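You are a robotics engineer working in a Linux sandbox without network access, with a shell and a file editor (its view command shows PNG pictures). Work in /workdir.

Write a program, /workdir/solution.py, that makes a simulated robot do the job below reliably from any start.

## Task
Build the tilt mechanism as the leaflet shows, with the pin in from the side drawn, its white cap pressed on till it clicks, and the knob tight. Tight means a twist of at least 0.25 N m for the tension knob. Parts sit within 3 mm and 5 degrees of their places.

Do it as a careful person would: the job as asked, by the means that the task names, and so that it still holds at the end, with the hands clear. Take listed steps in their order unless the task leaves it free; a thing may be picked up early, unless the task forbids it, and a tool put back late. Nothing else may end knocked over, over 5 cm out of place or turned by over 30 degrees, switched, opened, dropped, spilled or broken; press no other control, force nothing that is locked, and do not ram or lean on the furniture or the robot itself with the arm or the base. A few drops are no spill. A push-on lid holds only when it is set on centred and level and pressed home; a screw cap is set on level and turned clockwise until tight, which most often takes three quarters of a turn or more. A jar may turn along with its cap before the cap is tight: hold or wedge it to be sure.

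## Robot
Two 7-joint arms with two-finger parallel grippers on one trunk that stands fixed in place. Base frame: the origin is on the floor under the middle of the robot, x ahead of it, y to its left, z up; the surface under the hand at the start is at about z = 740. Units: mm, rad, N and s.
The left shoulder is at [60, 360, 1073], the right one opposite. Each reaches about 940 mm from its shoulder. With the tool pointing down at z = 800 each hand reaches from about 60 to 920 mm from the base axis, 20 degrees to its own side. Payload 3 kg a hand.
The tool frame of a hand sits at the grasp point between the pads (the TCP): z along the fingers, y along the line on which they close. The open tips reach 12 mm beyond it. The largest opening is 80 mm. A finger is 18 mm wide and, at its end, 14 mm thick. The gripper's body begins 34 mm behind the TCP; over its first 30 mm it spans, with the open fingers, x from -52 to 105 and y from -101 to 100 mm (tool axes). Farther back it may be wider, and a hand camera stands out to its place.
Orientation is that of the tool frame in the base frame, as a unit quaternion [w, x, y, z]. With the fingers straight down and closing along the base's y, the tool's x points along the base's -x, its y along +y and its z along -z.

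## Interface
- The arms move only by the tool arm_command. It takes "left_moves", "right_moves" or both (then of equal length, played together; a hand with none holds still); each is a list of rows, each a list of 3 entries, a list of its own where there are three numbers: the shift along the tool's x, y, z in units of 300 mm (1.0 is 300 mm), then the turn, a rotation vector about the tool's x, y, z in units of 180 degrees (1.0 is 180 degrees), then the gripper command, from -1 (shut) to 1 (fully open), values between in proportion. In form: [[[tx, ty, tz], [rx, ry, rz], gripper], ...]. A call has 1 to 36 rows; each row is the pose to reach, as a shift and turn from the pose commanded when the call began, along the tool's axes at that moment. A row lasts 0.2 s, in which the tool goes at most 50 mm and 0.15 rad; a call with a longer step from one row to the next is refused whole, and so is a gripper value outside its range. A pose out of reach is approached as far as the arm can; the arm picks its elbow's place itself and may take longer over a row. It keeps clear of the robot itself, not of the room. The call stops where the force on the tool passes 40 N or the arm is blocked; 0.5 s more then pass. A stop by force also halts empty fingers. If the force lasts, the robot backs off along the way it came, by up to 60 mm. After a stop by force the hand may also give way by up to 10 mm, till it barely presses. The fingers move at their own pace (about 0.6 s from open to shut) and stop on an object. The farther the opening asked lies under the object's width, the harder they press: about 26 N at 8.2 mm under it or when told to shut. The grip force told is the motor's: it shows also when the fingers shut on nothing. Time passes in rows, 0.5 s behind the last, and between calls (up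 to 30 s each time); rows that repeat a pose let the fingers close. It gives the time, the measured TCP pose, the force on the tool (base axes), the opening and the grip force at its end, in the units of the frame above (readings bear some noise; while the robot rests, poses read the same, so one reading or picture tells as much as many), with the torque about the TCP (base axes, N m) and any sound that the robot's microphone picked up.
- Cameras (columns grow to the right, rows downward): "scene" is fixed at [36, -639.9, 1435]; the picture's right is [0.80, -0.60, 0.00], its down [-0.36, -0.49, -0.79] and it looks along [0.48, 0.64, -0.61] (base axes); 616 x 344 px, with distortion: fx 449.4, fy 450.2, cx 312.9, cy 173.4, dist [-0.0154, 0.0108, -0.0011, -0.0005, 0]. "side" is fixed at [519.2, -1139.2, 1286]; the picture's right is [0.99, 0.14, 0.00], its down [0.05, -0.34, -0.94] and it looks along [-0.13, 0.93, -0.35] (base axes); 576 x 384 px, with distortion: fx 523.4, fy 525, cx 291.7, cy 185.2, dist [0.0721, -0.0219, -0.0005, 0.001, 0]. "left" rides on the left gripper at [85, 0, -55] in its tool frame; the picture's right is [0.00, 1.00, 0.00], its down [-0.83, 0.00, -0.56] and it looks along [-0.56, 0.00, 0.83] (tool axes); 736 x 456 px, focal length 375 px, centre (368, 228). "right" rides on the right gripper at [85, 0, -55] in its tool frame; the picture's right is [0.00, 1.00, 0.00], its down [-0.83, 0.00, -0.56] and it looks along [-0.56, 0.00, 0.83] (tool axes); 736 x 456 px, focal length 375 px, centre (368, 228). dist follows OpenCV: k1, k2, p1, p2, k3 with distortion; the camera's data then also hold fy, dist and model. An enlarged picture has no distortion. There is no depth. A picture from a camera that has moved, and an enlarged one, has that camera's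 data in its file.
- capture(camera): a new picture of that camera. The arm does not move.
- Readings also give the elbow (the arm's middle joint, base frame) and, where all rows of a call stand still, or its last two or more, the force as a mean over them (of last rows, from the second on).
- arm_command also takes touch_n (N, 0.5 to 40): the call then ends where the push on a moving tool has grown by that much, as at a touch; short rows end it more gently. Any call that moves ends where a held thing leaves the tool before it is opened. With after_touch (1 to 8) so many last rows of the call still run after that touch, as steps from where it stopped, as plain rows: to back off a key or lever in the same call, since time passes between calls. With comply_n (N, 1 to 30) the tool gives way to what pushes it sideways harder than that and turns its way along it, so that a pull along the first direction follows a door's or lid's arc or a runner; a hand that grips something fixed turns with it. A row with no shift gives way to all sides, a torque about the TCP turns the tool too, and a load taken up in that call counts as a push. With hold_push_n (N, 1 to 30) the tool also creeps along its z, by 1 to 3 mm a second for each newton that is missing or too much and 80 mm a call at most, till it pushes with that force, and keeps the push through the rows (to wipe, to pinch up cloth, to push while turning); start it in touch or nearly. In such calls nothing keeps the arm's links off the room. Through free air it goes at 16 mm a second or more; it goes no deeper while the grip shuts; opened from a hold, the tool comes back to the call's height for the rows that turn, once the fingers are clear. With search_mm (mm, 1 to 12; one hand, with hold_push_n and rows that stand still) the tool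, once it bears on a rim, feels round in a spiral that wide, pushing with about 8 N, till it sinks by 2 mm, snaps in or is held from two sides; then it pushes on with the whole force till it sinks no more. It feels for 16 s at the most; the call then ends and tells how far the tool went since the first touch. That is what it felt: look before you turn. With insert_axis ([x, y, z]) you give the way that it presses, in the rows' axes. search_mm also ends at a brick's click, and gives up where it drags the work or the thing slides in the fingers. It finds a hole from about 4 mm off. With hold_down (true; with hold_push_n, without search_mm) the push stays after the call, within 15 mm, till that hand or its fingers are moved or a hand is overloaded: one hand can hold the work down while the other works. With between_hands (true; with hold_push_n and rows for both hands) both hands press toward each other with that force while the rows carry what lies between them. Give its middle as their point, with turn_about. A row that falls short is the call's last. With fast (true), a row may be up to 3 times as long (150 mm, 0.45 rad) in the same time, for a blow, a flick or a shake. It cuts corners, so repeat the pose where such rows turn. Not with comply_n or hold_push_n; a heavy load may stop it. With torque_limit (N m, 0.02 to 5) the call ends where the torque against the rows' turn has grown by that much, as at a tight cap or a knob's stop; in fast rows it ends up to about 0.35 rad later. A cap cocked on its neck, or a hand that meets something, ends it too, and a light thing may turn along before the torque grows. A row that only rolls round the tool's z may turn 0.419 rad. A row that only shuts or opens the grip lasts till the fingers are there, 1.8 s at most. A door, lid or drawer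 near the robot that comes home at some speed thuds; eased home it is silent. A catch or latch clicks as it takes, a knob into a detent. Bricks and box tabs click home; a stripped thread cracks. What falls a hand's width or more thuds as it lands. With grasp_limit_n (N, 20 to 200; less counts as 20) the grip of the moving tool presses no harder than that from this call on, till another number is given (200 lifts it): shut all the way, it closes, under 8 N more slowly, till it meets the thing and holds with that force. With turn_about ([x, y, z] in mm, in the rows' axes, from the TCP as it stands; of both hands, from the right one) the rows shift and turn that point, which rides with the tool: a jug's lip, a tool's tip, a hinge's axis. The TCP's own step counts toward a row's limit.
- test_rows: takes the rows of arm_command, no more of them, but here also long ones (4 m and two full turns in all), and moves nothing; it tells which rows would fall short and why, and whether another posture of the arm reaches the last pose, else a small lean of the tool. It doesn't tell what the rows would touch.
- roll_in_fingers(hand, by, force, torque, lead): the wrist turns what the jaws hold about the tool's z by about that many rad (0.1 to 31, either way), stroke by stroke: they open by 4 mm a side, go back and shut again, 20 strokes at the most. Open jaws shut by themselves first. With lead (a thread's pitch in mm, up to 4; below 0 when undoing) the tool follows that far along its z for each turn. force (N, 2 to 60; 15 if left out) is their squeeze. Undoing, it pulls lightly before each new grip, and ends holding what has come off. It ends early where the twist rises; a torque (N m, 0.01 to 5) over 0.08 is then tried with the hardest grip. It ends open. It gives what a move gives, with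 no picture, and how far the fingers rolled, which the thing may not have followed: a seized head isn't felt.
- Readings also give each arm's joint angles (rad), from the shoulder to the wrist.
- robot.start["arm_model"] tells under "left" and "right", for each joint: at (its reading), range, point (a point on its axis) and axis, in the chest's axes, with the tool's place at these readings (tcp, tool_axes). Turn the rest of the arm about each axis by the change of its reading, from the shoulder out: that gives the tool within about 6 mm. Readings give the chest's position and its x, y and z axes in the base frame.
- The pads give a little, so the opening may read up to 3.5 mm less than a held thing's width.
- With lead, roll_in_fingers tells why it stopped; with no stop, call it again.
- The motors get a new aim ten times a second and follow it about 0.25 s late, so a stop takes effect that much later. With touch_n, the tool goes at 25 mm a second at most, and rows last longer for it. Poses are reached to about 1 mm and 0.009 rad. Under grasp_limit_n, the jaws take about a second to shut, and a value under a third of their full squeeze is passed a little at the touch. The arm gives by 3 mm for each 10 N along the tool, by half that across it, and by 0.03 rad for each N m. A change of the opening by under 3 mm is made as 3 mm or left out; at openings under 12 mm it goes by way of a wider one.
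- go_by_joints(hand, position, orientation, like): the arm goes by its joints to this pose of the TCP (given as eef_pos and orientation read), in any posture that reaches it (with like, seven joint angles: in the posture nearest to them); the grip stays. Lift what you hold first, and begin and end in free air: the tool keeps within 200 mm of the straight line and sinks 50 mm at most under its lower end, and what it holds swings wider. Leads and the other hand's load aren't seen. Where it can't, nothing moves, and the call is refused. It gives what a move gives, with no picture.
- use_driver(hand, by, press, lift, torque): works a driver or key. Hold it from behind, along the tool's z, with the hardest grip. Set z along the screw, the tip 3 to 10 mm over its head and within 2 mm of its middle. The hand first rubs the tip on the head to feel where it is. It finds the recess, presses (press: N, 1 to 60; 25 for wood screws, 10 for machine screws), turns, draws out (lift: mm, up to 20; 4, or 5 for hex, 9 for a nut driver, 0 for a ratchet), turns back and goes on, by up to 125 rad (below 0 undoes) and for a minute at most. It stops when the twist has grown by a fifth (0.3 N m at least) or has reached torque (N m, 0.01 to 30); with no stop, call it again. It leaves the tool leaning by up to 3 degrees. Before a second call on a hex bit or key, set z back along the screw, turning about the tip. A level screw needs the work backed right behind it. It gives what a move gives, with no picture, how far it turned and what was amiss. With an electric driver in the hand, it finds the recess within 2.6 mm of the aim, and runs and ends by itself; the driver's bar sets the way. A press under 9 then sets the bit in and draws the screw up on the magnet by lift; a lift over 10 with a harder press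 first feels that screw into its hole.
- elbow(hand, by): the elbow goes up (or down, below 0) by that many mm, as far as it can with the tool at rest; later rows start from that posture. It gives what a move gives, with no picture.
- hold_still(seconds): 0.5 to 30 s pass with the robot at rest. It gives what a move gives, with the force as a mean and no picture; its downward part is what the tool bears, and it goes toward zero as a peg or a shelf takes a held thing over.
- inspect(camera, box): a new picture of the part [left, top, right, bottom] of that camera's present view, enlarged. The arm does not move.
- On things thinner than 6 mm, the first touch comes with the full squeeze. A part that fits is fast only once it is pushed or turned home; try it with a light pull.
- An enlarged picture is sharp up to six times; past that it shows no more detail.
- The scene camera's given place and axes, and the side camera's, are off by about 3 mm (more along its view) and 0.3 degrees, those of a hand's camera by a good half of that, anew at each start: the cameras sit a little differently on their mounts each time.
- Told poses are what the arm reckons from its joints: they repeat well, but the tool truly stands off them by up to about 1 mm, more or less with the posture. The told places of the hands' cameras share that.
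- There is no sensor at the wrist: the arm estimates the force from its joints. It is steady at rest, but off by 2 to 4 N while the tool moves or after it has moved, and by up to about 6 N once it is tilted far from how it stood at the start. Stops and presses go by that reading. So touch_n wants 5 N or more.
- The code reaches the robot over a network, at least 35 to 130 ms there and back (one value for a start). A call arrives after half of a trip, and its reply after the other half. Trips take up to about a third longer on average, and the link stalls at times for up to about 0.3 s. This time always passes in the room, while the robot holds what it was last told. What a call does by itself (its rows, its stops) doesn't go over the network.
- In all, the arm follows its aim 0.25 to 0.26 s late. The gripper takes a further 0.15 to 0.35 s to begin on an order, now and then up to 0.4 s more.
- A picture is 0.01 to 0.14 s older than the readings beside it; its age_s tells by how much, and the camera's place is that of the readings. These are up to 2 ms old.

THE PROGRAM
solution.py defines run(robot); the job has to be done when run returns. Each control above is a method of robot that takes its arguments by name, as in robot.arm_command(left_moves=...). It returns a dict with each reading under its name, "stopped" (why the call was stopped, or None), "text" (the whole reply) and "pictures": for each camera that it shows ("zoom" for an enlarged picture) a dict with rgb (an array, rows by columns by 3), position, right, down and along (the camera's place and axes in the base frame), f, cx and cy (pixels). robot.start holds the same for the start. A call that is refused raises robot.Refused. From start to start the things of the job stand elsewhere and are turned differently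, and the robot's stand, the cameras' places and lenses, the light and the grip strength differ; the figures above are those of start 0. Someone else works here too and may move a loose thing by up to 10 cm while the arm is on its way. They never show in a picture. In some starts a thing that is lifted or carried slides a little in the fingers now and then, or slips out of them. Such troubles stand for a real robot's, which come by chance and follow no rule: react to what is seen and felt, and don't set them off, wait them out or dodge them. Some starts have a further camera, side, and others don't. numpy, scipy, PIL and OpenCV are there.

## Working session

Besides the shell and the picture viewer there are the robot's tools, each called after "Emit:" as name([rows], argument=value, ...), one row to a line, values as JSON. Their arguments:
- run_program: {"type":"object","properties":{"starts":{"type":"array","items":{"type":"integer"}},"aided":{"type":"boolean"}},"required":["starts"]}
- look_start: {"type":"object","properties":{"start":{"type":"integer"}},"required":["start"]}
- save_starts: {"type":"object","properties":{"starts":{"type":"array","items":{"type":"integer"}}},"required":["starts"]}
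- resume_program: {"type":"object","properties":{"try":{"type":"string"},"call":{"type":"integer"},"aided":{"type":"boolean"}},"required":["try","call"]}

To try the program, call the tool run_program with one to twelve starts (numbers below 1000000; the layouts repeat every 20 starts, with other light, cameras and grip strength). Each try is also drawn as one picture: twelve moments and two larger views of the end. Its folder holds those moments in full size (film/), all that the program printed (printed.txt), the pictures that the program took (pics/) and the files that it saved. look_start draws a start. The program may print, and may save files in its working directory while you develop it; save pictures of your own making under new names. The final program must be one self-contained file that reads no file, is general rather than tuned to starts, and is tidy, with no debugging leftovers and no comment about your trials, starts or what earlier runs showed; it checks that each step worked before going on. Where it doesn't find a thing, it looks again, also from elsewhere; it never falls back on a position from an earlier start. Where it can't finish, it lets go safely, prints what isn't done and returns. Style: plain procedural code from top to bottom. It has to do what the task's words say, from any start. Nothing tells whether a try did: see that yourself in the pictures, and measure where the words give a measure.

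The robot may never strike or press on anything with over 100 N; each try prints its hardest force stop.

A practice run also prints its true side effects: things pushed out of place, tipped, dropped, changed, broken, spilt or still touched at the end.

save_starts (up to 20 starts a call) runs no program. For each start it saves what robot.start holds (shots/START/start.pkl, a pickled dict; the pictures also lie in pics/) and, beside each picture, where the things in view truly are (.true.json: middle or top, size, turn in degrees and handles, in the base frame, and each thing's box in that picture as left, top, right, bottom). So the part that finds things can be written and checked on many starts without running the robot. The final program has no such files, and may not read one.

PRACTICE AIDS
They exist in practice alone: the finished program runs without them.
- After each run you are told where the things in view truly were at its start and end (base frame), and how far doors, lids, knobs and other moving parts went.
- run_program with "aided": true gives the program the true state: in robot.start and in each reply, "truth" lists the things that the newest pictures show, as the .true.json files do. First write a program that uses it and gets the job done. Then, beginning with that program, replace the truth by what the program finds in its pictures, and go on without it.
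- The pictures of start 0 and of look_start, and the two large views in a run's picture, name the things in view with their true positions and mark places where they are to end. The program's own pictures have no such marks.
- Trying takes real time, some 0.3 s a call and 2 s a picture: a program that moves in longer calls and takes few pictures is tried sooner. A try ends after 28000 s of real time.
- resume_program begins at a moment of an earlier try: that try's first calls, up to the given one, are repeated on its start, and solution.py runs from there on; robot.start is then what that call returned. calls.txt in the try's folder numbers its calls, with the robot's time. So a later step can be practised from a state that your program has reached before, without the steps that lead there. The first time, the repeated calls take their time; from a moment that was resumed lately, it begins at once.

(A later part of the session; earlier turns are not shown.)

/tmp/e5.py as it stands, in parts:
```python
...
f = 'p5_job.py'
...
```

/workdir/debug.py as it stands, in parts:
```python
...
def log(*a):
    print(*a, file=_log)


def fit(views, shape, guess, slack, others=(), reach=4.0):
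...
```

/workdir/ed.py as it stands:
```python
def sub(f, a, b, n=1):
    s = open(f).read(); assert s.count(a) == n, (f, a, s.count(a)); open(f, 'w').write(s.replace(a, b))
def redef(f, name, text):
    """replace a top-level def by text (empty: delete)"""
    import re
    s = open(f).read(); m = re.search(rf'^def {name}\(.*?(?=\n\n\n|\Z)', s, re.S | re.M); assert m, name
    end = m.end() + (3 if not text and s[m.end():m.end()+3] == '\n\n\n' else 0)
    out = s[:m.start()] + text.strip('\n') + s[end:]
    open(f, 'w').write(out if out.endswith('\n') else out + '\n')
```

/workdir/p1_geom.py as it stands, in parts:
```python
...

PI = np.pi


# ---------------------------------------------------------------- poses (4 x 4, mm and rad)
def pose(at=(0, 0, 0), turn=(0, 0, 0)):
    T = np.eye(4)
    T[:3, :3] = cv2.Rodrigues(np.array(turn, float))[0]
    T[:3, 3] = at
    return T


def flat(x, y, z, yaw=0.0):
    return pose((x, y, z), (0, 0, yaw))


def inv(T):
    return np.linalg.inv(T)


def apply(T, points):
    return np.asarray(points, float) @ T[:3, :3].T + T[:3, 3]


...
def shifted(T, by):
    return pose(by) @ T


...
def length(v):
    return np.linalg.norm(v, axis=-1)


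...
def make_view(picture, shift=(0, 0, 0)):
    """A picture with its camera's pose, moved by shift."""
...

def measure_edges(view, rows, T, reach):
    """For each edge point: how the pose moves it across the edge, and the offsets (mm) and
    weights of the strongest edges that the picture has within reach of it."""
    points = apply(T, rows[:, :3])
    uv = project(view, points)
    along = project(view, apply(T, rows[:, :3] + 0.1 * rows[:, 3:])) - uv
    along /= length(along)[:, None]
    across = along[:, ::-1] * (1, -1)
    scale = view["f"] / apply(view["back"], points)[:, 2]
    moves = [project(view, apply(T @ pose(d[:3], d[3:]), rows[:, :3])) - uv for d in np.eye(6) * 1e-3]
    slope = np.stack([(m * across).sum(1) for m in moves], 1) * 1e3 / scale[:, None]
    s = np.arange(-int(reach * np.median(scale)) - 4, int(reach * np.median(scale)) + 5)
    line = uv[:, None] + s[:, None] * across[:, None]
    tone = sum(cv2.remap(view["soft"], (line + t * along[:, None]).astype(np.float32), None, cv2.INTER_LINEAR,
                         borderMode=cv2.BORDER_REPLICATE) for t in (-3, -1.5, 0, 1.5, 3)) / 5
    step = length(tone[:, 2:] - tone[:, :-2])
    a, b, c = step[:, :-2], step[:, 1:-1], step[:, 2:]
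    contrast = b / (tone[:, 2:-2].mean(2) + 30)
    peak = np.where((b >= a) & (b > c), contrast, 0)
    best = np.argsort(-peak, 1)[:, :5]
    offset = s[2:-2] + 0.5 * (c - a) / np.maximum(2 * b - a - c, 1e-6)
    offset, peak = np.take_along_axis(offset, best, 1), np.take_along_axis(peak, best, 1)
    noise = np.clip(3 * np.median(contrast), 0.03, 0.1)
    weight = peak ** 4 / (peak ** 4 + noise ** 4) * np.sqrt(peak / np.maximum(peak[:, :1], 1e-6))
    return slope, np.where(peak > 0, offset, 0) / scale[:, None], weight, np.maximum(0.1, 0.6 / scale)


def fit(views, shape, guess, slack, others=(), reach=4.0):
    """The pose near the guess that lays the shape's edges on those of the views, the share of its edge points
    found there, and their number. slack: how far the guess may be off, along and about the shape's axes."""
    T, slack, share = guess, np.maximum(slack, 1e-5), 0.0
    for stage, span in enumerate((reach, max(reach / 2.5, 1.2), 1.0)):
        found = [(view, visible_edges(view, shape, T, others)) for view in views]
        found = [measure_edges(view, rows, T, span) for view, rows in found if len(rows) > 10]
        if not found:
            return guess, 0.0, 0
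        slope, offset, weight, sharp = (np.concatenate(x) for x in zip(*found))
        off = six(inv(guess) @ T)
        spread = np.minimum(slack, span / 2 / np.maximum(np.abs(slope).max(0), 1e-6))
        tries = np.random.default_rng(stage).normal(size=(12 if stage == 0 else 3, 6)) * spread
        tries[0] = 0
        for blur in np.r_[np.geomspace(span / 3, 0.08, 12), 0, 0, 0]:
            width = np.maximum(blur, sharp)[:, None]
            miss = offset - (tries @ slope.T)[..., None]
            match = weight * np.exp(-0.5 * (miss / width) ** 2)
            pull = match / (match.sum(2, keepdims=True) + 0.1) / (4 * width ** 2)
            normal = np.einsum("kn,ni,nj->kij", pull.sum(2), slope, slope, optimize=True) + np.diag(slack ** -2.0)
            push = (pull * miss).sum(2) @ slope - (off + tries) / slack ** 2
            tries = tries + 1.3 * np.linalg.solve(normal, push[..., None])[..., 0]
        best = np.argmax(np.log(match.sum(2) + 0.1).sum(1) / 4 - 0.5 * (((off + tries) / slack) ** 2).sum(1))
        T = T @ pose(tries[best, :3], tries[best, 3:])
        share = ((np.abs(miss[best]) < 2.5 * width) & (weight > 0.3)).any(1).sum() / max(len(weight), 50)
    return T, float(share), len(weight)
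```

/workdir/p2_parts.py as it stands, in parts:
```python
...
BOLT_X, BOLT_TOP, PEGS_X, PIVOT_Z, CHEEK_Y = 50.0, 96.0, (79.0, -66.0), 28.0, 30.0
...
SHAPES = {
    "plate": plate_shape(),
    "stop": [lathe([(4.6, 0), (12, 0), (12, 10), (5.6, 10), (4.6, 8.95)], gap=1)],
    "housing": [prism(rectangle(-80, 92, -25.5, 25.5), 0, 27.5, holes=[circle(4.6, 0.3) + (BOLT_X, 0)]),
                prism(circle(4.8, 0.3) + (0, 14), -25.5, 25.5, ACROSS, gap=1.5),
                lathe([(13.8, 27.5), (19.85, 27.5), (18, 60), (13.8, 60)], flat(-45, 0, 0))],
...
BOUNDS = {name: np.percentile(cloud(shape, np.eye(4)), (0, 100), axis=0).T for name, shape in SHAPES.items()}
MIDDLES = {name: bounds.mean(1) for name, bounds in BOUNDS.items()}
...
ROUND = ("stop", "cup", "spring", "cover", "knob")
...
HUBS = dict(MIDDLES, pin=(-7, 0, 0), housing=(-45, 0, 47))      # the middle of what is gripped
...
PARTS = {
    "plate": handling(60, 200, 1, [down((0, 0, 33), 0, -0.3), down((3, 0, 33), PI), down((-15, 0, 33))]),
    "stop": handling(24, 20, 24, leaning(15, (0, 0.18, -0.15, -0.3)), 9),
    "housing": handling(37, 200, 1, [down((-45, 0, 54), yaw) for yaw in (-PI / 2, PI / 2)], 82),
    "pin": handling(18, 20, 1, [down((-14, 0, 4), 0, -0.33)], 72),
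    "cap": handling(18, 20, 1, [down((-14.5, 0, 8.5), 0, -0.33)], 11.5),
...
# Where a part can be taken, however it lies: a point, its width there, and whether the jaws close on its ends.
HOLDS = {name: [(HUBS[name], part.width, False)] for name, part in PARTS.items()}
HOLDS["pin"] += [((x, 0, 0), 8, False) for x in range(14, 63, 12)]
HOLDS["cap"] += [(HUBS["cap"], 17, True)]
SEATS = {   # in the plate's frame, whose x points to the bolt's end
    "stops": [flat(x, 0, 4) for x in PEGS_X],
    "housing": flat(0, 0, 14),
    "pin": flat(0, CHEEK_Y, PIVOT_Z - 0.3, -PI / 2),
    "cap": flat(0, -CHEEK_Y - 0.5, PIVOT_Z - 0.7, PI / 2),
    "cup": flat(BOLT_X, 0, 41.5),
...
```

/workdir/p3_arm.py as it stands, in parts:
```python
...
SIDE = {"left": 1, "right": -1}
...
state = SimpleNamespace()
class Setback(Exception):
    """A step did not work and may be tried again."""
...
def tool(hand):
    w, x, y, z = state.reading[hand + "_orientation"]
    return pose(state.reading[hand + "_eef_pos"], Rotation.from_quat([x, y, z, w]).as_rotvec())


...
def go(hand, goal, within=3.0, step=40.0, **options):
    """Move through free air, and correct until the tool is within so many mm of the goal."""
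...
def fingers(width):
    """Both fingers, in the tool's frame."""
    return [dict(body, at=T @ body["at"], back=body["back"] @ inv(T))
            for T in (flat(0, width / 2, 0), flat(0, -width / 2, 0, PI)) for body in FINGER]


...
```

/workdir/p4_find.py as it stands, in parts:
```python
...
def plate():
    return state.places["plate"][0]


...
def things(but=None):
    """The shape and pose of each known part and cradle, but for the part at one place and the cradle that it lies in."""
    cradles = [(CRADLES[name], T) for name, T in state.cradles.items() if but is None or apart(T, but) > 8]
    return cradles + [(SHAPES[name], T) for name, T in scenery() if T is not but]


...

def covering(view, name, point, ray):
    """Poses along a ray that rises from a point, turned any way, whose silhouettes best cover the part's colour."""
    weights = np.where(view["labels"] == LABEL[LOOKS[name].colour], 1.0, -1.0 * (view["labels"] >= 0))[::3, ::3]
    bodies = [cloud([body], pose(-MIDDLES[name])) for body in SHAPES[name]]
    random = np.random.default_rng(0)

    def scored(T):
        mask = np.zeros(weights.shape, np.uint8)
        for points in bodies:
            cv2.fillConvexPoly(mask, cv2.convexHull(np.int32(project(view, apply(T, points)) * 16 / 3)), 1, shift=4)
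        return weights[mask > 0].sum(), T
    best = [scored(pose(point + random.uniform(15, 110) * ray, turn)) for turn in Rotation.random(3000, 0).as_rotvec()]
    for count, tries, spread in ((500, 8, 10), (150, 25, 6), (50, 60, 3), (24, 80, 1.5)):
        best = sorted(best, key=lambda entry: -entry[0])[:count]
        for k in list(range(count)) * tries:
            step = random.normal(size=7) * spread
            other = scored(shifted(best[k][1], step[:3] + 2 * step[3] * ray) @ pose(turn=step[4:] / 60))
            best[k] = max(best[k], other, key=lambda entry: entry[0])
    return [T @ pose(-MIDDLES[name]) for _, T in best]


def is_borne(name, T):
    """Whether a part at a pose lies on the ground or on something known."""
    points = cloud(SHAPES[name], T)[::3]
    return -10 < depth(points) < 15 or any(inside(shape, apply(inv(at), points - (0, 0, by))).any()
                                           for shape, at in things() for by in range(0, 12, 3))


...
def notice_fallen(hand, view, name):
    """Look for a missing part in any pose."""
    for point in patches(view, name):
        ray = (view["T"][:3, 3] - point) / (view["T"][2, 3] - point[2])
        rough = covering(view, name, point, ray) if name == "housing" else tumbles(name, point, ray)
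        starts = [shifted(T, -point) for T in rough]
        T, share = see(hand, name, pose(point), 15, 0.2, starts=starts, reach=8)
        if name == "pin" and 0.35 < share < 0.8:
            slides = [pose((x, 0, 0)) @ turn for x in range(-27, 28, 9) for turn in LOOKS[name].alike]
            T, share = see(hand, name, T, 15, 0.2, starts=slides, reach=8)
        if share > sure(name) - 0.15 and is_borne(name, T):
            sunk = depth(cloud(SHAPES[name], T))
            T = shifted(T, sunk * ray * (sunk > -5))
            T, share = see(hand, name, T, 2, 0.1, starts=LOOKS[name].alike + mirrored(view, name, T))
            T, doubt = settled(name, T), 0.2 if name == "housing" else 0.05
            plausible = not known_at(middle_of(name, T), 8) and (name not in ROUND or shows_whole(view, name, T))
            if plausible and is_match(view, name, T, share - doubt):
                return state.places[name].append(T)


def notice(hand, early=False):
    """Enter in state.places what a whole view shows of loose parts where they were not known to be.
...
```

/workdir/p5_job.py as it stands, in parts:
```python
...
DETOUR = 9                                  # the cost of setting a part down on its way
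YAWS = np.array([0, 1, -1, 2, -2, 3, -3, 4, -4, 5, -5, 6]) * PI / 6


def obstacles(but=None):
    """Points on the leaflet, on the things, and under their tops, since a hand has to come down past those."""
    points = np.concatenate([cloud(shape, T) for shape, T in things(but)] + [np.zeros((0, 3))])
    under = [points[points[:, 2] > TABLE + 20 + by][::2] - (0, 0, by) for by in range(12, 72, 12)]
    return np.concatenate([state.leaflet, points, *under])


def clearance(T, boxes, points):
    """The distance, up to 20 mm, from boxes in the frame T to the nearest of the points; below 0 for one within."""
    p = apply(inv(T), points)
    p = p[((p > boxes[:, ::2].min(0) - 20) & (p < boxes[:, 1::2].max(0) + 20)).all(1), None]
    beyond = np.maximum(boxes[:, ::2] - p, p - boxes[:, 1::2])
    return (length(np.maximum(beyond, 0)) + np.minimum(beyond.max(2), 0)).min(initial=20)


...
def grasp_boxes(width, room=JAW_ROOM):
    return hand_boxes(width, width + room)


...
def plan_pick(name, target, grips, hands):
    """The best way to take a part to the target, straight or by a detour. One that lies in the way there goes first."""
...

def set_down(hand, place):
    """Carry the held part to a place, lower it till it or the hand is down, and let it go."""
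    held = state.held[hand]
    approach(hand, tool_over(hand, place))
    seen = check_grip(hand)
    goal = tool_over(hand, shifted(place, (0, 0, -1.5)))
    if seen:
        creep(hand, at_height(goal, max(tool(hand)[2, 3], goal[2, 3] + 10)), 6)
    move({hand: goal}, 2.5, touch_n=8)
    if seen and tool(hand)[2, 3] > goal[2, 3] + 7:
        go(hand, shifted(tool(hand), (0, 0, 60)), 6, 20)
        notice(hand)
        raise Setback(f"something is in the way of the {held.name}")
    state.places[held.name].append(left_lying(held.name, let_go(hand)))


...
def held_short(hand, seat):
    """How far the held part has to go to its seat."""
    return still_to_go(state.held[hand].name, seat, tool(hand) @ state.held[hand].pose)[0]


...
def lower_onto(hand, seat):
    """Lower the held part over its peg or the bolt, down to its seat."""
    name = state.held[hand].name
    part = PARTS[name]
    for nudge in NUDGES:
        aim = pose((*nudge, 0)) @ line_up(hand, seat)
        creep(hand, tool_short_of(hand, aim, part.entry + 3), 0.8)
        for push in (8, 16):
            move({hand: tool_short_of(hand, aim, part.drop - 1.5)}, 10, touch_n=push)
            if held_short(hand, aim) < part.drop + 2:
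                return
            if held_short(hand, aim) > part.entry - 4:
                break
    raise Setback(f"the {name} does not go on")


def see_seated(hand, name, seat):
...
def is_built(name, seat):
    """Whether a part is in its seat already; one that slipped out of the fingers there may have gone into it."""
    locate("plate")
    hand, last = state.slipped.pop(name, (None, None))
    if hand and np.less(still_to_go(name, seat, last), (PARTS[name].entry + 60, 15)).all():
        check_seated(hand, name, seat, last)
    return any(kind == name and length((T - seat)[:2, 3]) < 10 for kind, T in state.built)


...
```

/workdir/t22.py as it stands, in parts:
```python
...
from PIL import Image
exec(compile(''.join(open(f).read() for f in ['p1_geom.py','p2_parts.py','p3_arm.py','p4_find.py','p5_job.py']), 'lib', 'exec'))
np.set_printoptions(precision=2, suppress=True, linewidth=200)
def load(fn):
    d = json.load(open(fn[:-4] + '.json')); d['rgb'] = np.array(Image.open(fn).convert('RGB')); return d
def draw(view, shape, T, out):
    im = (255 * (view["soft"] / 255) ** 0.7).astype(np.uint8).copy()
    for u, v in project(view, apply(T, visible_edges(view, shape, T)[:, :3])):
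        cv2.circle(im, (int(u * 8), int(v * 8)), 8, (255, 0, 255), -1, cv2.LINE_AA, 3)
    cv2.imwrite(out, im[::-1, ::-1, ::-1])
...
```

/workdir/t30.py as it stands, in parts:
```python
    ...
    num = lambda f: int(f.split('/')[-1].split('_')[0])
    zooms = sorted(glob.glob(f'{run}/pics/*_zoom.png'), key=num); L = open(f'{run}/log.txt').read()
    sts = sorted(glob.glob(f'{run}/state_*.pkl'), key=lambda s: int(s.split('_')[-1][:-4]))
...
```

View /tmp/m.png

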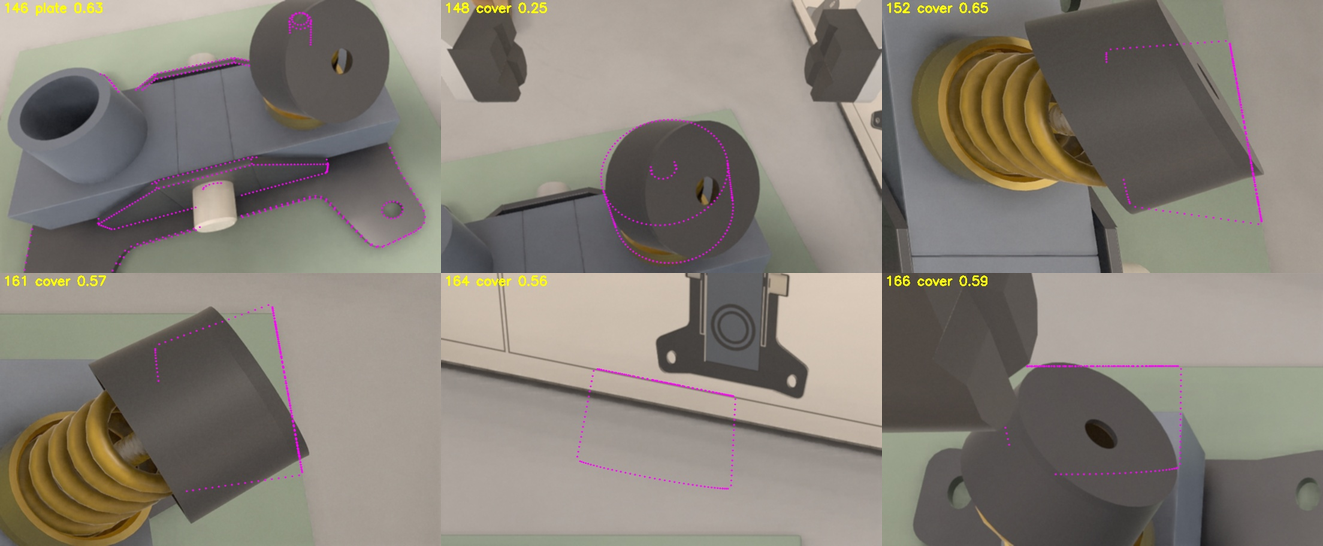

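```bash
cd /workdir && cat > t34.py <<'E'
exec(open('t22.py').read().split("if __name__")[0])
for run, st, zs in (('runs/040_start346', 509, (562, 563, 574, 589)), ('runs/040_start369', None, None)):
    if st is None:
        st = 1022; zs = [int(f.split('/')[-1].split('_')[0]) for f in glob.glob(run + '/pics/*_zoom.png')]
        zs = sorted(z for z in zs if z > 1095)[:0]
    vars(state).update(pickle.load(open(f'{run}/state_{st}.pkl', 'rb')))
    top = apply(plate(), (BOLT_X, 0, BOLT_TOP - 13))
    allz = sorted(glob.glob(run + '/pics/*_zoom.png'), key=lambda f: int(f.split('/')[-1].split('_')[0]))
    k0 = 148 if '346' in run else 306
    for k in ((148, 152, 161, 166) if '346' in run else (306, 309, 311, 353)):
        v = make_view(load(allz[k - 1]))
        others = [(s, A) for s, A in things() if length(A[:3, 3] - top) < 150]
        starts = [flat(*top, yaw) @ pose((14 * np.sin(t), 0, 0), (0, t, 0)) @ pose(-MIDDLES['cover']) for yaw in YAWS for t in (0.4, 0.8)]
        t0 = time.time()
        res = [fit([v], SHAPES['cover'], T, [15, 15, 15, .2, .2, 0], others, 8) for T in starts]
        res.sort(key=lambda m: -m[1] ** 3 * m[2]); B = res[0][0]
        print(allz[k - 1][-14:], [(round(r[1], 2), r[2]) for r in res[:4]], apply(inv(plate()) @ B, MIDDLES['cover']), (inv(plate()) @ B)[:3, 2], is_borne('cover', B), '%.1f s' % (time.time() - t0))
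        draw(v, SHAPES['cover'], B, f'/tmp/h{k}.jpg')
E
python t34.py
```

```text
s/563_zoom.png [(0.86, 210), (0.51, 143), (0.5, 142), (0.47, 168)] [53.72 -9.7  82.65] [ 0.32 -0.68  0.66] True 0.9 s
s/574_zoom.png [(0.99, 160), (0.53, 171), (0.39, 217), (0.38, 213)] [56.42 -8.74 83.86] [ 0.32 -0.69  0.65] True 1.0 s
s/588_zoom.png [(0.89, 184), (0.56, 169), (0.42, 213), (0.39, 215)] [56.43 -8.3  83.82] [ 0.32 -0.69  0.65] True 0.9 s
s/594_zoom.png [(0.91, 178), (0.9, 177), (0.41, 167), (0.41, 153)] [52.11 -7.45 83.61] [ 0.32 -0.69  0.65] True 0.8 s
/1085_zoom.png [(0.92, 203), (0.92, 203), (0.43, 169), (0.41, 140)] [39.9  -5.66 82.71] [-0.65 -0.28  0.7 ] True 0.8 s
/1098_zoom.png [(0.93, 215), (0.93, 215), (0.47, 114), (0.4, 141)] [39.32 -4.96 84.33] [-0.65 -0.28  0.7 ] True 0.8 s
/1103_zoom.png [(0.9, 199), (0.46, 203), (0.39, 195), (0.38, 159)] [38.58 -2.94 82.45] [-0.65 -0.28  0.7 ] True 1.0 s
/1192_zoom.png [(0.93, 208), (0.91, 208), (0.53, 140), (0.5, 132)] [39.13 -2.88 81.79] [-0.65 -0.28  0.7 ] True 0.8 s
```

```bash
cd /workdir && cat > /tmp/e1.py <<'E'
exec(open('ed.py').read())
sub('p1_geom.py', '''    """For each edge point: how the pose moves it across the edge, and the offsets (mm) and
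    weights of the strongest edges that the picture has within reach of it."""''',
'''    """For each edge point: how the pose moves it across the edge; the offsets (mm) and weights of the strongest edges
    that the picture has within reach of it; how sharp those can be; and how many edge points fall on the same spot."""''')
sub('p1_geom.py', '''    return slope, np.where(peak > 0, offset, 0) / scale[:, None], weight, np.maximum(0.1, 0.6 / scale)
''', '''    crowd = cKDTree(uv).query_ball_point(uv, 0.5 * scale, return_length=True)
    return slope, np.where(peak > 0, offset, 0) / scale[:, None], weight, np.maximum(0.1, 0.6 / scale), crowd
''')
sub('p1_geom.py', 'slope, offset, weight, sharp = (', 'slope, offset, weight, sharp, crowd = (')
sub('p1_geom.py', '''        share = ((np.abs(miss[best]) < 2.5 * width) & (weight > 0.3)).any(1).sum() / max(len(weight), 50)
    return T, float(share), len(weight)
''', '''    hits = ((np.abs(miss[best]) < 2.5 * width) & (weight > 0.3)).any(1)
    return T, float(np.average(hits, weights=1 / crowd) * min(1, len(hits) / 50)), len(hits)
''')
sub('p1_geom.py', 'T, slack, share = guess, np.maximum(slack, 1e-5), 0.0', 'T, slack = guess, np.maximum(slack, 1e-5)')
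sub('p4_find.py', '''def covering(view''', '''def hanging(name, point, ray):
    """Poses in which a round part may hang askew on the bolt, if a ray that rises from a point passes there."""
    tops = [apply(T, (BOLT_X, 0, BOLT_TOP - 13)) for T in state.places["plate"] if name in ROUND]
    return [flat(*top, yaw) @ pose((13 * tilt, 0, 0), (0, tilt, 0)) @ pose(-MIDDLES[name])
            for top, yaw, tilt in product(tops, YAWS, (0.4, 0.8)) if length(point + (top - point)[2] * ray - top) < 40]


def covering(view''')
sub('p4_find.py', 'starts = [shifted(T, -point) for T in rough]', 'starts = [shifted(T, -point) for T in (*rough, *hanging(name, point, ray))]')
sub('p5_job.py', "YAWS = np.array([0, 1, -1, 2, -2, 3, -3, 4, -4, 5, -5, 6]) * PI / 6\n", "")
sub('p1_geom.py', "PI = np.pi\n", "PI = np.pi\nYAWS = np.array([0, 1, -1, 2, -2, 3, -3, 4, -4, 5, -5, 6]) * PI / 6     # all round, the least turn first\n")
sub('p2_parts.py', '''HOLDS["cap"] += [(HUBS["cap"], 17, True)]
''', '''HOLDS["cap"] += [(HUBS["cap"], 17, True)]
HOLDS.update({name: HOLDS[name] + [(HUBS[name], np.ptp(BOUNDS[name][2]), True)] for name in ROUND})
''')
sub('p5_job.py', '''            if held_short(hand, aim) > part.entry - 4:
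                break
    raise Setback(f"the {name} does not go on")
''', '''            if held_short(hand, aim) > part.entry - 4:
                break
    state.held[hand].ready = False
    back_off(hand, f"the {name} does not go on")
''')
sub('p5_job.py', '''        go(hand, shifted(tool(hand), (0, 0, 60)), 6, 20)
        notice(hand)
        raise Setback(f"something is in the way of the {held.name}")
''', '''        back_off(hand, f"something is in the way of the {held.name}")
''')
sub('p5_job.py', '''def set_down(hand''', '''def back_off(hand, why):
    """Lift a part that won't go down, look at what is there, and give up this try."""
    go(hand, shifted(tool(hand), (0, 0, 60)), 6, 20)
    notice(hand)
    raise Setback(why)


def set_down(hand''')
sub('p5_job.py', "(PARTS[name].entry + 60, 15)", "(PARTS[name].entry + 120, 15)")
E
python /tmp/e1.py && cat > t35.py <<'E'
exec(open('t22.py').read().split("if __name__")[0])
for run, st, ks in (('runs/040_start346', 509, ((152, [44.68, -70.46, 41.67, -90.93, 108.66, 48.78]), (166, [86.09, -8.67, 77.76, 155.18, 0.49, -90.95]))), ('runs/040_start369', 1022, ((309, [43.25, 67.23, 45.41, 91.82, 110.92, -46.44]), (353, [58.64, -71.83, 41., -90.02, 107.2, 50.21]), (339, [45.27, 78.17, 34.19, -40.71, 25.41, 60.79])))):
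    vars(state).update(pickle.load(open(f'{run}/state_{st}.pkl', 'rb')))
    allz = sorted(glob.glob(run + '/pics/*_zoom.png'), key=lambda f: int(f.split('/')[-1].split('_')[0]))
    for k, x in ks:
        v = make_view(load(allz[k - 1])); T = plate() @ pose(x[:3], np.radians(x[3:]))
        others = [(s, A) for s, A in things() if length((A - T)[:3, 3]) < 150]
        print(k, fit([v], SHAPES['cover'], T, [2, 2, 2, .1, .1, 0], others, 4)[1:])
def show(p, name):
    G = p.place @ p.grip
    print("  plan", name, p.hand, "ready" if p.ready else "RELAY", "cost %.2f" % p.cost, p.place[:3, 3], "gap %.1f" % clearance(G, grasp_boxes(p.width, 4), obstacles(but=p.place)), "w", p.width, "yaw %.0f" % np.degrees(np.arctan2(-G[0, 1], G[1, 1])), "tilt %.2f" % np.arcsin(G[2, 0]), "last", p.last_tilt)
a = np.arctan2(-0.28, -0.65)
state.places['cover'] = [plate() @ flat(39.3, -4.9, 83, a) @ pose(turn=(0, 0.8, 0)) @ pose(-MIDDLES['cover'])]
t0 = time.time(); show(plan_pick('cover', plate() @ SEATS['cover'], PARTS['cover'].grips, SIDE), 'cover'); print(time.time() - t0)
vars(state).update(pickle.load(open('runs/040_start355/state_432.pkl', 'rb')))
x = [-42.07, -53.82, 18.91, -113.31, -2.1, 111.97]
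state.places['spring'] = [plate() @ pose(x[:3], np.radians(x[3:]))]
t0 = time.time(); show(plan_pick('spring', plate() @ SEATS['spring'], PARTS['spring'].grips, SIDE), 'spring'); print(time.time() - t0)
E
python t35.py; cat inject.py
```

```text
152 (0.4511709415325793, 206)
166 (0.3369915130231197, 218)
309 (0.47403685092127307, 203)
353 (0.5448275862068966, 211)
339 (0.6871027270863236, 164)
  plan cover right RELAY cost 10.20 [635.64  89.22 816.73] gap 8.8 w 45 yaw 23 tilt -0.20 last 0.6000000000000001
1.3749494552612305
  plan spring left RELAY cost 14.43 [545.82 -14.01 762.06] gap 2.9 w 34.9475 yaw -103 tilt -0.20 last -0.2
2.2730088233947754


# ================= development only: practice drops.  /workdir/inject.txt: one line per run, "name:phase[:share] ... [stop=N]"
import fcntl, inspect
with open("/workdir/inject.txt", "r+") as _f:
    fcntl.flock(_f, fcntl.LOCK_EX)
    _lines = _f.read().strip().split("\n")
    _f.seek(0); _f.truncate(); _f.write("\n".join(_lines[1:]) + "\n")
_todo = [w.split(":") for w in _lines[0].split() if ":" in w]
print("INJECT", _lines[0])
for w in _lines[0].split():
    if w.startswith("stop="):
        STEPS[:] = STEPS[:int(w[5:])]
    if w == "noturn":
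        def straddle_knob(hand):
            raise SystemExit
_follow = follow


def follow(ways, **options):
    names = [f.function for f in inspect.stack()[1:6]]
    phase = ("lift" if "rise" in names else "mid" if names[0] == "travel" else
             "hover" if "creep" in names else "low" if names[0] == "move" and names[1] in ("lower_onto", "slide_in") else "")
    for hand, poses in ways.items():
        job = next((j for j in _todo if hand in state.held and j[0] == state.held[hand].name and j[1] == phase), None)
        if job and "clear_hands" not in names and not ("go_round" in names and "lastleg" in _lines[0]):
            _todo.remove(job)
            log("##### INJECT", job)
            k = max(1, int(len(poses) * float((job + [0.5])[2])))
            held = state.held.pop(hand)
            if k > 1:
                _follow({hand: poses[:k - 1]}, **options)
            if len(job) > 3:
                back = tool(hand)
                move({hand: shifted(back @ pose(turn=(0, -float(job[3]), 0)), (0, 0, 25))})
                set_jaws(hand, opening(hand) + 20)
                move({hand: shifted(tool(hand), (0, 0, 40))})
                move({hand: shifted(back, (0, 0, 60))})
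            else:
                state.jaws[hand] = min(80, opening(hand) + 8)
                _follow({hand: (poses[k - 1:] + poses[-1:] * 3)[:3]}, **options)
            state.slipped[held.name] = hand, tool(hand) @ held.pose
            raise Setback(f"the {held.name} was dropped for practice")
    return _follow(ways, **options)
```

```bash
cd /workdir && cat > t36.py <<'E'
exec(open('t22.py').read().split("if __name__")[0])
import collections
src = open('p1_geom.py').read()
def variant(r):
    exec(src[src.index('def measure_edges'):src.index('def fit(')].replace('0.5 * scale', f'{r} * scale'), globals())
res = collections.defaultdict(list)
for run in ('runs/039_start376', 'runs/040_start343', 'runs/040_start378'):
    if not glob.glob(run): continue
    allz = sorted(glob.glob(run + '/pics/*_zoom.png'), key=lambda f: int(f.split('/')[-1].split('_')[0]))
    for l in open(run + '/log.txt'):
        m = re.match(r'===== .* after call (\d+)', l)
        if m:
            vars(state).update(pickle.load(open(f'{run}/state_{m[1]}.pkl', 'rb')))
        m = re.match(r' +see (\d+) (\w) (\w+) ([\d.]+) .*at \[([^]]*)\] yaw ([-\d.]+)', l)
        if m and 'up [' not in l and float(m[4]) > 0.6 and (m[3] != 'plate' or int(m[1]) % 3 == 0):
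            k, name = int(m[1]), m[3]; T = flat(*map(float, m[5].split()), np.radians(float(m[6])))
            v = make_view(load(allz[k - 1])); hand = {'l': 'left', 'r': 'right'}[m[2]]
            if 'mount' not in vars(state.cameras[hand]): continue
            Tl = v['T'] @ inv(state.cameras[hand].mount)
            held = length((Tl - T)[:3, 3]) < 36
            v['hand'] = [(fingers(PARTS[name].width if held else 80), Tl)]
            others = [(s, A) for s, A in things() if s is not SHAPES[name] and length((A - T)[:3, 3]) < 150]
            out = []
            for r in (0.001, 0.5, 0.8):
                variant(r); out.append(fit([v], SHAPES[name], T, [2, 2, 2, .02, .02, .02], others, 4)[1])
            res[name].append(out)
for name, x in res.items():
    x = np.array(x); x = x[x[:, 0] > 0.55]
    if len(x): print(name, len(x), 'mean', x.mean(0), 'min diff', (x - x[:, :1]).min(0), 'max diff', (x - x[:, :1]).max(0))
E
python t36.py; sed -i 's/0.5 \* scale, return_length/0.8 * scale, return_length/' p1_geom.py; python t35.py | head -5;  sed -i 's/0.8 \* scale, return_length/0.5 * scale, return_length/' p1_geom.py
```

```text
housing 42 mean [0.86 0.86 0.86] min diff [ 0.   -0.01 -0.01] max diff [0.   0.01 0.03]
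pin 13 mean [0.9 0.9 0.9] min diff [ 0.   -0.06 -0.07] max diff [0.   0.06 0.06]
stop 55 mean [0.89 0.88 0.88] min diff [ 0.   -0.04 -0.07] max diff [0.   0.01 0.04]
knob 14 mean [0.74 0.74 0.74] min diff [ 0.   -0.01 -0.01] max diff [0.   0.01 0.01]
cap 13 mean [0.92 0.91 0.91] min diff [ 0.   -0.02 -0.03] max diff [0.   0.02 0.04]
cup 24 mean [0.93 0.94 0.94] min diff [ 0. -0. -0.] max diff [0.   0.03 0.02]
spring 21 mean [0.84 0.85 0.86] min diff [ 0. -0.  0.] max diff [0.   0.02 0.04]
cover 19 mean [0.95 0.95 0.95] min diff [ 0.   -0.01 -0.02] max diff [0.   0.   0.01]
plate 29 mean [0.78 0.78 0.79] min diff [ 0.   -0.01 -0.02] max diff [0.   0.04 0.04]
152 (0.40336057575018297, 206)
166 (0.3080086018479021, 218)
309 (0.3831284898527341, 203)
353 (0.42327150084317033, 211)
339 (0.6326542894111274, 164)
```

```bash
cd /workdir && sed -i 's/0.5 \* scale, return_length/0.8 * scale, return_length/' p1_geom.py && python - <<'E'
exec(open('ed.py').read())
sub('p2_parts.py', '''HOLDS = {name: [(HUBS[name], part.width, False)] for name, part in PARTS.items()}
HOLDS["pin"] += [((x, 0, 0), 8, False) for x in range(14, 63, 12)]
HOLDS["cap"] += [(HUBS["cap"], 17, True)]
HOLDS.update({name: HOLDS[name] + [(HUBS[name], np.ptp(BOUNDS[name][2]), True)] for name in ROUND})
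''', '''LENGTHS = dict(cap=17, stop=10, cup=11, spring=40, cover=27, knob=28)
HOLDS = {name: [(HUBS[name], part.width, False)] for name, part in PARTS.items()}
HOLDS.update({name: HOLDS[name] + [(HUBS[name], width, True)] for name, width in LENGTHS.items()})
HOLDS["pin"] += [((x, 0, 0), 8, False) for x in range(14, 63, 12)]
''')
E
python t35.py | tail -2; cat mkresume.sh resume.py; cat build.sh; sed -n 430,436p runs/040_start355/calls.txt; sed -n 507,511p runs/040_start346/calls.txt
```

```text
  plan spring left RELAY cost 14.58 [545.82 -14.01 762.06] gap 2.4 w 40 yaw -103 tilt -0.00 last 0.0
2.312736988067627
#!/bin/bash
# usage: mkresume.sh RUNDIR CALL FIRST_STEP [LAST_STEP]  -> builds a solution.py for resume_program
cd /workdir
cat > resume.py <<F


def begin(robot):
    import pickle
    vars(state).update(pickle.load(open("/workdir/runs/$1/state_$2.pkl", "rb")), robot=robot)
    state.reading = {**state.reading, **robot.start}
    _count[1] = $2
    STEPS[:] = STEPS[$3:${4:-None}]
F
./build.sh debug.py resume.py


def begin(robot):
    import pickle
    vars(state).update(pickle.load(open("/workdir/runs/023_start62/state_102.pkl", "rb")), robot=robot)
    state.reading = {**state.reading, **robot.start}
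    _count[1] = 102
    STEPS[:] = STEPS[4:None]
#!/bin/bash
cd /workdir; cat p1_geom.py p2_parts.py p3_arm.py p4_find.py p5_job.py "$@" > solution.py; python -m py_compile solution.py && python -m pyflakes solution.py 2>/dev/null; wc -l solution.py
430 554.8 s arm_command
431 556.2 s arm_command
432 558.0 s arm_command
433 558.0 s inspect
434 558.3 s inspect
435 558.4 s inspect
436 560.0 s arm_command
507 642.0 s arm_command
508 643.0 s arm_command
509 644.3 s arm_command
510 644.4 s inspect
511 644.6 s inspect
```

```bash
cd /workdir && ./mkresume.sh 040_start346 509 9 10
```

```text
1864 solution.py
```

Emit:
resume_program(try="040_start346", call=509, aided=true)

```text
start 346: the program ran to its end; ended at 732 s after 66 calls; force stops 0; side effects: none; picture: runs/041_start346/film.png
truly, at the start (base frame, mm): seat plate middle [421.0, -86.0, 791.0], turned -122.0 degrees; rubber stop middle [531.0, 292.0, 745.0], turned -7.0 degrees; rubber stop middle [372.0, 167.0, 745.0], turned -29.0 degrees; rocker housing middle [495.0, 132.0, 770.0], turned -105.0 degrees; pivot pin middle [444.0, 252.0, 770.0], turned 0.0 degrees; spring cup middle [509.0, -306.0, 745.0], turned -158.0 degrees; tilt spring middle [310.0, -278.0, 760.0], turned 174.0 degrees; spring cover middle [602.0, -218.0, 753.0], turned -93.0 degrees; pin cap middle [357.0, -240.0, 769.0], turned 180.0 degrees; tension knob middle [497.0, -385.0, 754.0], turned -140.0 degrees; leaflet middle [782.0, -44.0, 873.0], turned -102.0 degrees
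truly, at the end (base frame, mm): seat plate middle [489.0, -60.0, 791.0], turned -90.0 degrees; rubber stop middle [568.0, -61.0, 752.0], turned 52.0 degrees; rubber stop middle [423.0, -60.0, 752.0], turned 30.0 degrees; rocker housing middle [495.0, -60.0, 787.0], turned -90.0 degrees; pivot pin middle [489.0, -58.0, 770.0], turned -1.0 degrees; spring cup middle [540.0, -60.0, 790.0], turned 127.0 degrees; tilt spring middle [539.0, -59.0, 808.0], turned -31.0 degrees; spring cover middle [539.0, -60.0, 817.0], turned -97.0 degrees; pin cap middle [488.0, -99.0, 770.0], turned 179.0 degrees; tension knob middle [497.0, -385.0, 754.0], turned -140.0 degrees; masking tape middle [825.0, -490.0, 752.0], turned -90.0 degrees; folding rule middle [845.0, 360.0, 757.0], turned -80.0 degrees
the cover: the cover is not in its seat
The tilt mechanism is built.
```

```bash
cd /workdir && ./mkresume.sh 040_start355 432 8 9
```

```text
1864 solution.py
```

Emit:
resume_program(try="040_start355", call=432, aided=true)

```text
start 355: the program ran to its end; ended at 828 s after 164 calls; force stops 0; side effects: none; picture: runs/042_start355/film.png
truly, at the start (base frame, mm): seat plate middle [609.0, -99.0, 790.0], turned -88.0 degrees; rubber stop middle [481.0, 330.0, 745.0], turned 54.0 degrees; rubber stop middle [711.0, 337.0, 745.0], turned -24.0 degrees; rocker housing middle [433.0, 207.0, 770.0], turned -24.0 degrees; pivot pin middle [544.0, 352.0, 770.0], turned 0.0 degrees; spring cup middle [428.0, -301.0, 745.0], turned 161.0 degrees; tilt spring middle [396.0, -156.0, 760.0], turned -42.0 degrees; spring cover middle [680.0, -250.0, 753.0], turned 26.0 degrees; pin cap middle [457.0, -140.0, 769.0], turned 180.0 degrees; tension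 knob middle [506.0, -296.0, 754.0], turned 176.0 degrees; masking tape middle [925.0, -390.0, 752.0], turned -90.0 degrees
truly, at the end (base frame, mm): seat plate middle [588.0, 40.0, 791.0], turned -90.0 degrees; rubber stop middle [522.0, 39.0, 752.0], turned 63.0 degrees; rubber stop middle [667.0, 40.0, 752.0], turned -8.0 degrees; rocker housing middle [594.0, 40.0, 787.0], turned -90.0 degrees; pivot pin middle [588.0, 41.0, 770.0], turned 0.0 degrees; spring cup middle [638.0, 41.0, 790.0], turned -178.0 degrees; tilt spring middle [638.0, 40.0, 808.0], turned 34.0 degrees; spring cover middle [680.0, -250.0, 753.0], turned 26.0 degrees; pin cap middle [588.0, 1.0, 770.0], turned 180.0 degrees; tension knob middle [506.0, -296.0, 754.0], turned 176.0 degrees
the spring: the spring is not in its seat
the spring: the spring is not under the hand
the spring: the spring is not under the hand
The tilt mechanism is built.
```

```bash
cd /workdir; grep "see\|plan\|!!!" runs/042_start355/log.txt | cut -c1-210 | head -60
```

```text
   see 001 r plate 0.82   at [587.77  39.66 743.52] yaw 0.0 moved [-0.07 -0.18  0.36  0.1   0.03 -0.02]  
   see 002 r spring 0.23   at [636.59  37.21 788.2 ] yaw -30.1 moved [ 0.22 -2.73  0.19 -1.53  1.28  0.08] [ 48.81  -2.47  44.69  -1.16   1.66 -30.08] 
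   see 003 r spring 0.28 0.28/260 0.27/251 0.22/268 up [ 0.11 -0.08  0.99] at [636.48  35.67 796.41] yaw -36.9 moved [ 0.9  -4.11  8.39 -5.15 -6.3  -7.02] [ 48.71  -4.01  52.89  -6.73  -4.83 -37.13] 
!!!!! SETBACK the spring is not in its seat
   see 004 l spring 0.68 0.68/48 0.57/46 0.56/45 up [-0.2   0.98 -0.03] at [503.01 -11.42 755.45] yaw 72.5 moved [-17.28  14.97  15.45  71.03  63.77  46.36] [-84.78 -51.05  11.94  71.04  63.75  46.35] 
   see 005 l spring 0.84 0.84/53 0.81/47 0.75/55 up [ 0.89 -0.46 -0.04] at [504.53  -7.24 760.78] yaw -100.1 moved [  1.28  -0.41   0.58   3.62   2.1  129.13] [ -83.26  -46.87   17.27 -115.51   44.52 -118.09] 
   see 006 r knob 0.18 0.18/326 0.17/323 0.16/377 up [-0.  0. -1.] at [ 516.97 -285.44  767.56] yaw 4.4 moved [  0.97  -4.44  27.56 179.84   6.97  -0.01]  
  plan spring left RELAY cost 16.33 [504.53  -7.24 760.78] up [ 0.89 -0.46 -0.04] gap 2.8 w 40 [ 0.05 -0.   19.97] tilt 0.60 last 0.6
   see 007 l spring 0.71 0.72/65 0.71/74 0.69/75 up [ 0.78 -0.62 -0.04] at [505.82  -3.21 762.2 ] yaw -99.6 moved [-0.69 -4.4   0.18  1.69 -1.09 10.69] [ -81.97  -42.84   18.68 -106.99   50.94 -110.91] 
  plan spring left RELAY cost 14.44 [505.82  -3.21 762.2 ] up [ 0.78 -0.62 -0.04] gap 2.3 w 40 [ 0.05 -0.   19.97] tilt 0.30 last 0.3
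   see 008 l spring 0.38  up [ 0.79 -0.62 -0.03] at [505.69  -4.03 762.18] yaw -100.3 moved [ 0.5   0.65  0.05  0.54  0.42 -0.24] [ -82.1   -43.66   18.67 -106.54   50.26 -111.56] 
!!!!! SETBACK the spring is not under the hand
   see 009 l spring 0.69 0.69/43 0.55/40 0.54/68 up [0.31 0.95 0.02] at [540.58 -25.62 755.87] yaw -108.4 moved [ 20.     1.03  15.87  43.13 -86.59 -70.27] [-47.22 -65.27  12.36  43.11 -86.6  -70.28] 
   see 010 l spring 0.82 0.82/53 0.72/53 0.70/63 up [0.9  0.44 0.02] at [540.35 -24.64 757.39] yaw -107.4 moved [ 0.54 -3.28  0.14 -0.16 -0.71 45.8 ] [-47.45 -64.28  13.87   5.15 -90.85 -35.66] 
  plan spring left RELAY cost 16.53 [540.35 -24.64 757.39] up [0.9  0.44 0.02] gap 2.6 w 40 [ 0.05 -0.   19.97] tilt 0.90 last 0.9
   see 011 l spring 0.43 0.46/53 0.43/70 0.41/53 up [-0.98 -0.18  0.05] at [543.28 -17.48 761.52] yaw 87.7 moved [   0.35    8.76   -0.32   -3.48    1.69 -164.4 ] [ -44.51  -57.12   18.01 -111.67    6.99  114.1
   see 012 l spring 0.35 0.60/44 0.59/38 0.57/39  at [526.79  -0.9  769.96] yaw 23.4 moved [ 1.1   8.04 29.96  6.6  -1.41 23.52] [-61.   -40.54  26.45   6.6   -1.41  23.5 ] 
   see 013 l spring 0.78 0.78/53 0.72/53 0.67/47 up [-0.66  0.75 -0.02] at [545.27  -5.55 772.35] yaw -101.0 moved [  24.95   20.54   32.35   97.54  -57.1  -105.25] [ -42.52  -45.2    28.84   97.53  -57.12 -105
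   see 014 r knob 0.21 0.21/376 0.19/324 0.17/326  at [ 514.8  -288.93  743.11] yaw 40.1 moved [-1.2  -4.93  3.11  0.13  0.03 40.14]  
   see 015 r spring 0.99 0.99/103 0.98/99 0.63/65 up [-0.97 -0.25  0.02] at [546.41 -12.8  763.07] yaw 80.9 moved [  22.73  -15.84   23.07 -113.94   -0.85  112.76] [ -41.38  -52.45   19.56 -113.93   -0.83  112.
   see 016 r spring 0.99 0.99/99 0.99/99 0.98/97 up [-0.96 -0.27  0.02] at [546.42 -12.59 762.58] yaw 81.0 moved [-2.16  0.37 -0.45 -0.12 -0.16 -1.54] [ -41.37  -52.23   19.06 -113.25   -2.51  112.  ] 
  plan spring left RELAY cost 15.62 [546.42 -12.59 762.58] up [-0.96 -0.27  0.02] gap 3.5 w 40 [ 0.05 -0.   19.97] tilt -0.00 last 0.0
   see 017 l spring 0.72 0.72/43 0.70/45 0.69/39 up [-0.62 -0.78  0.06] at [544.59 -12.71 759.84] yaw 80.7 moved [  2.52   1.28   1.69   0.43  -2.64 -35.82] [-43.2  -52.36  16.33 -93.99 -33.75  90.25] 
  plan spring left RELAY cost 15.36 [544.59 -12.71 759.84] up [-0.62 -0.78  0.06] gap 7.9 w 40 [ 0.05 -0.   19.97] tilt -0.20 last -0.2
   see 018 l spring 0.00  up [-0.62 -0.78  0.06] at [544.59 -12.71 759.84] yaw 80.7 moved [-0.  0. -0.  0.  0.  0.] [-43.2  -52.36  16.33 -93.99 -33.75  90.25] 
!!!!! SETBACK the spring is not under the hand
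   see 019 l spring 0.71 0.71/50 0.64/56 0.52/49 up [-0.79  0.61 -0.02] at [545.46  -5.78 772.45] yaw -101.2 moved [  25.22   20.53   32.45  106.06  -50.03 -112.23] [ -42.33  -45.42   28.94  106.05  -50.06 -112
   see 020 l spring 0.84 0.84/50 0.81/54 0.77/56 up [-0.13 -0.99 -0.01] at [546.14  -5.84 771.84] yaw 78.1 moved [   0.44   -0.46   -0.67   -0.72   -0.69 -120.77] [-41.65 -45.49  28.32 -79.78 -56.88  65.51] 
  plan spring right RELAY cost 16.84 [546.14  -5.84 771.84] up [-0.13 -0.99 -0.01] gap 4.1 w 40 [ 0.05 -0.   19.97] tilt -0.20 last -0.2
   see 021 r spring 0.44 0.44/54 0.37/76 0.37/73 up [-0.2   0.98 -0.08] at [547.24  -4.92 769.49] yaw -100.4 moved [  1.42   2.2   -0.85  -0.91   5.66 161.34] [-40.55 -44.56  25.97  76.34 -76.3  -82.64] 
   see 022 r spring 0.80 0.80/45 0.71/62 0.67/62 up [-0.99 -0.11 -0.02] at [545.97  -2.24 745.63] yaw 64.2 moved [  16.42   -6.51    5.63 -117.8    10.74  114.  ] [ -41.82  -41.89    2.11 -117.79   10.76  113.9
   see 023 r spring 0.78 0.78/67 0.78/47 0.76/67 up [-0.99 -0.17  0.  ] at [545.96 -14.38 762.64] yaw 76.8 moved [-1.32  1.3  -2.71 -1.94 -1.48 -3.49] [ -41.83  -54.03   19.13 -116.31    4.92  114.29] 
  plan spring right RELAY cost 15.73 [545.96 -14.38 762.64] up [-0.99 -0.17  0.  ] gap 2.3 w 40 [ 0.05 -0.   19.97] tilt -0.40 last -0.4
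   see 024 r spring 0.97  up [-0.98 -0.18  0.03] at [546.33 -13.65 762.  ] yaw 85.6 moved [ 0.77 -0.69 -0.18 -1.4  -1.62 -0.99] [ -41.46  -53.29   18.49 -115.15    2.19  115.91] 
   see 025 r spring 0.86  up [-0.98 -0.18  0.01] at [427.84  27.13 777.81] yaw 153.2 moved [-0.28  0.18  0.62  0.23  1.14  0.08]  
  plan spring right ready cost -0.18 [427.09  27.49 737.5 ] up [0. 0. 1.] gap 20.0 w 32 [ 0.05 -0.   19.97] tilt -0.15 last None
   see 026 r spring 0.23 0.23/329 0.23/329 0.21/323  at [426.57  27.51 737.  ] yaw 152.1 moved [ 0.49  0.16 -0.5   0.1  -0.07 -8.37]  
   see 027 r spring 0.82 0.82/64 0.80/65 0.75/63 up [-0.97  0.25  0.01] at [414.79  28.33 733.87] yaw -31.1 moved [  4.66  16.86  -6.13  91.3   40.32 -79.48]  
   see 028 l spring 0.51 0.51/148 0.43/212 0.43/164 up [ 0.14 -0.99  0.03] at [399.68 -15.72 723.41] yaw -28.9 moved [-21.76 -24.   -16.59 -88.15  16.15 -28.92]  
   see 029 r knob 0.20 0.20/324 0.19/328 0.18/378 up [ 0.  0. -1.] at [ 518.72 -290.83  766.83] yaw -21.6 moved [  2.72  -3.83  26.83 176.72 -33.72   0.33]  
   see 030 r spring 0.35 0.36/61 0.35/296 0.32/92 up [-0.52  0.13  0.85] at [413.55  34.23 716.22] yaw -43.9 moved [-11.78  10.36 -23.78  20.02  26.45 -45.03]  
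   see 031 l spring 0.32 0.32/351 0.32/348 0.32/345  at [414.32  12.42 740.05] yaw -56.2 moved [ -2.68  -0.58   0.05  -0.09  -0.04 -56.25]  
   see 032 l spring 0.92 0.93/221 0.93/220 0.92/228 up [ 0.88 -0.48 -0.01] at [406.73  -9.07 752.83] yaw -28.1 moved [-10.82 -10.44  12.83 -94.73 -27.28 -69.26]  
   see 033 l spring 0.93 0.93/228 0.92/232 0.92/226 up [ 0.91 -0.41 -0.01] at [406.61  -8.73 753.6 ] yaw -28.1 moved [-0.09  0.01 -0.08 -0.03  0.07 -4.76]  
  plan spring left RELAY cost 10.68 [406.61  -8.73 753.6 ] up [ 0.91 -0.41 -0.01] gap 20.0 w 32 [ 0.05 -0.   19.97] tilt 0.90 last -0.55
   see 034 l spring 0.92 0.92/61 0.76/47 0.71/63 up [ 0.94 -0.33  0.  ] at [407.5   -5.93 755.02] yaw -29.4 moved [ 1.09 -1.12  2.87  0.6   0.5  -4.83]  
  plan spring left RELAY cost 8.84 [407.5   -5.93 755.02] up [ 0.94 -0.33  0.  ] gap 20.0 w 32 [ 0.05 -0.   19.97] tilt 0.90 last -0.55
   see 035 l spring 0.85  up [ 0.94 -0.34  0.02] at [407.57  -5.74 755.6 ] yaw -32.1 moved [ 0.54 -0.22  0.2   0.2   0.92  0.39]  
   see 036 l spring 0.90  up [ 0.13 -0.05 -0.99] at [414.92 -46.96 803.28] yaw -50.3 moved [-1.53 -0.28 -1.52  0.1  -0.31  0.04]  
  plan spring left ready cost 0.66 [416.31 -48.65 737.5 ] up [0. 0. 1.] gap 20.0 w 32 [ 0.05 -0.   19.97] tilt -0.30 last None
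   see 037 l spring 0.90 0.90/314 0.90/309 0.89/313  at [418.82 -50.66 739.08] yaw 129.9 moved [   3.15    0.65    1.58    0.04    0.06 -179.83]  
  plan spring left ready cost -0.14 [418.82 -50.66 739.08] up [0. 0. 1.] gap 20.0 w 32 [ 0.05 -0.   19.97] tilt -0.00 last None
   see 038 l spring 0.90   at [419.33 -50.94 738.98] yaw 130.2 moved [-0.54 -0.21 -0.1   0.01 -0.05  0.37]  
   see 039 l plate 0.79   at [586.91  40.89 742.92] yaw 0.0 moved [-0.86  1.23 -0.59 -0.04 -0.01  0.02]  
   see 040 l spring 0.93   at [637.58  40.87 852.57] yaw -150.1 moved [-0.74 -1.12  0.49 -0.21 -0.07  0.23] [  50.67   -0.06  109.64    0.38    0.09 -150.15] 
   see 041 l plate 0.81   at [586.86  40.94 742.95] yaw 0.1 moved [-0.05  0.05  0.02 -0.16  0.07  0.02]  
   see 042 l spring 0.87   at [637.04  41.19 787.39] yaw -150.0 moved [-0.26 -0.08 -0.06 -0.08  0.17  0.13] [  50.19    0.19   44.44    0.19    0.17 -150.11] 
```

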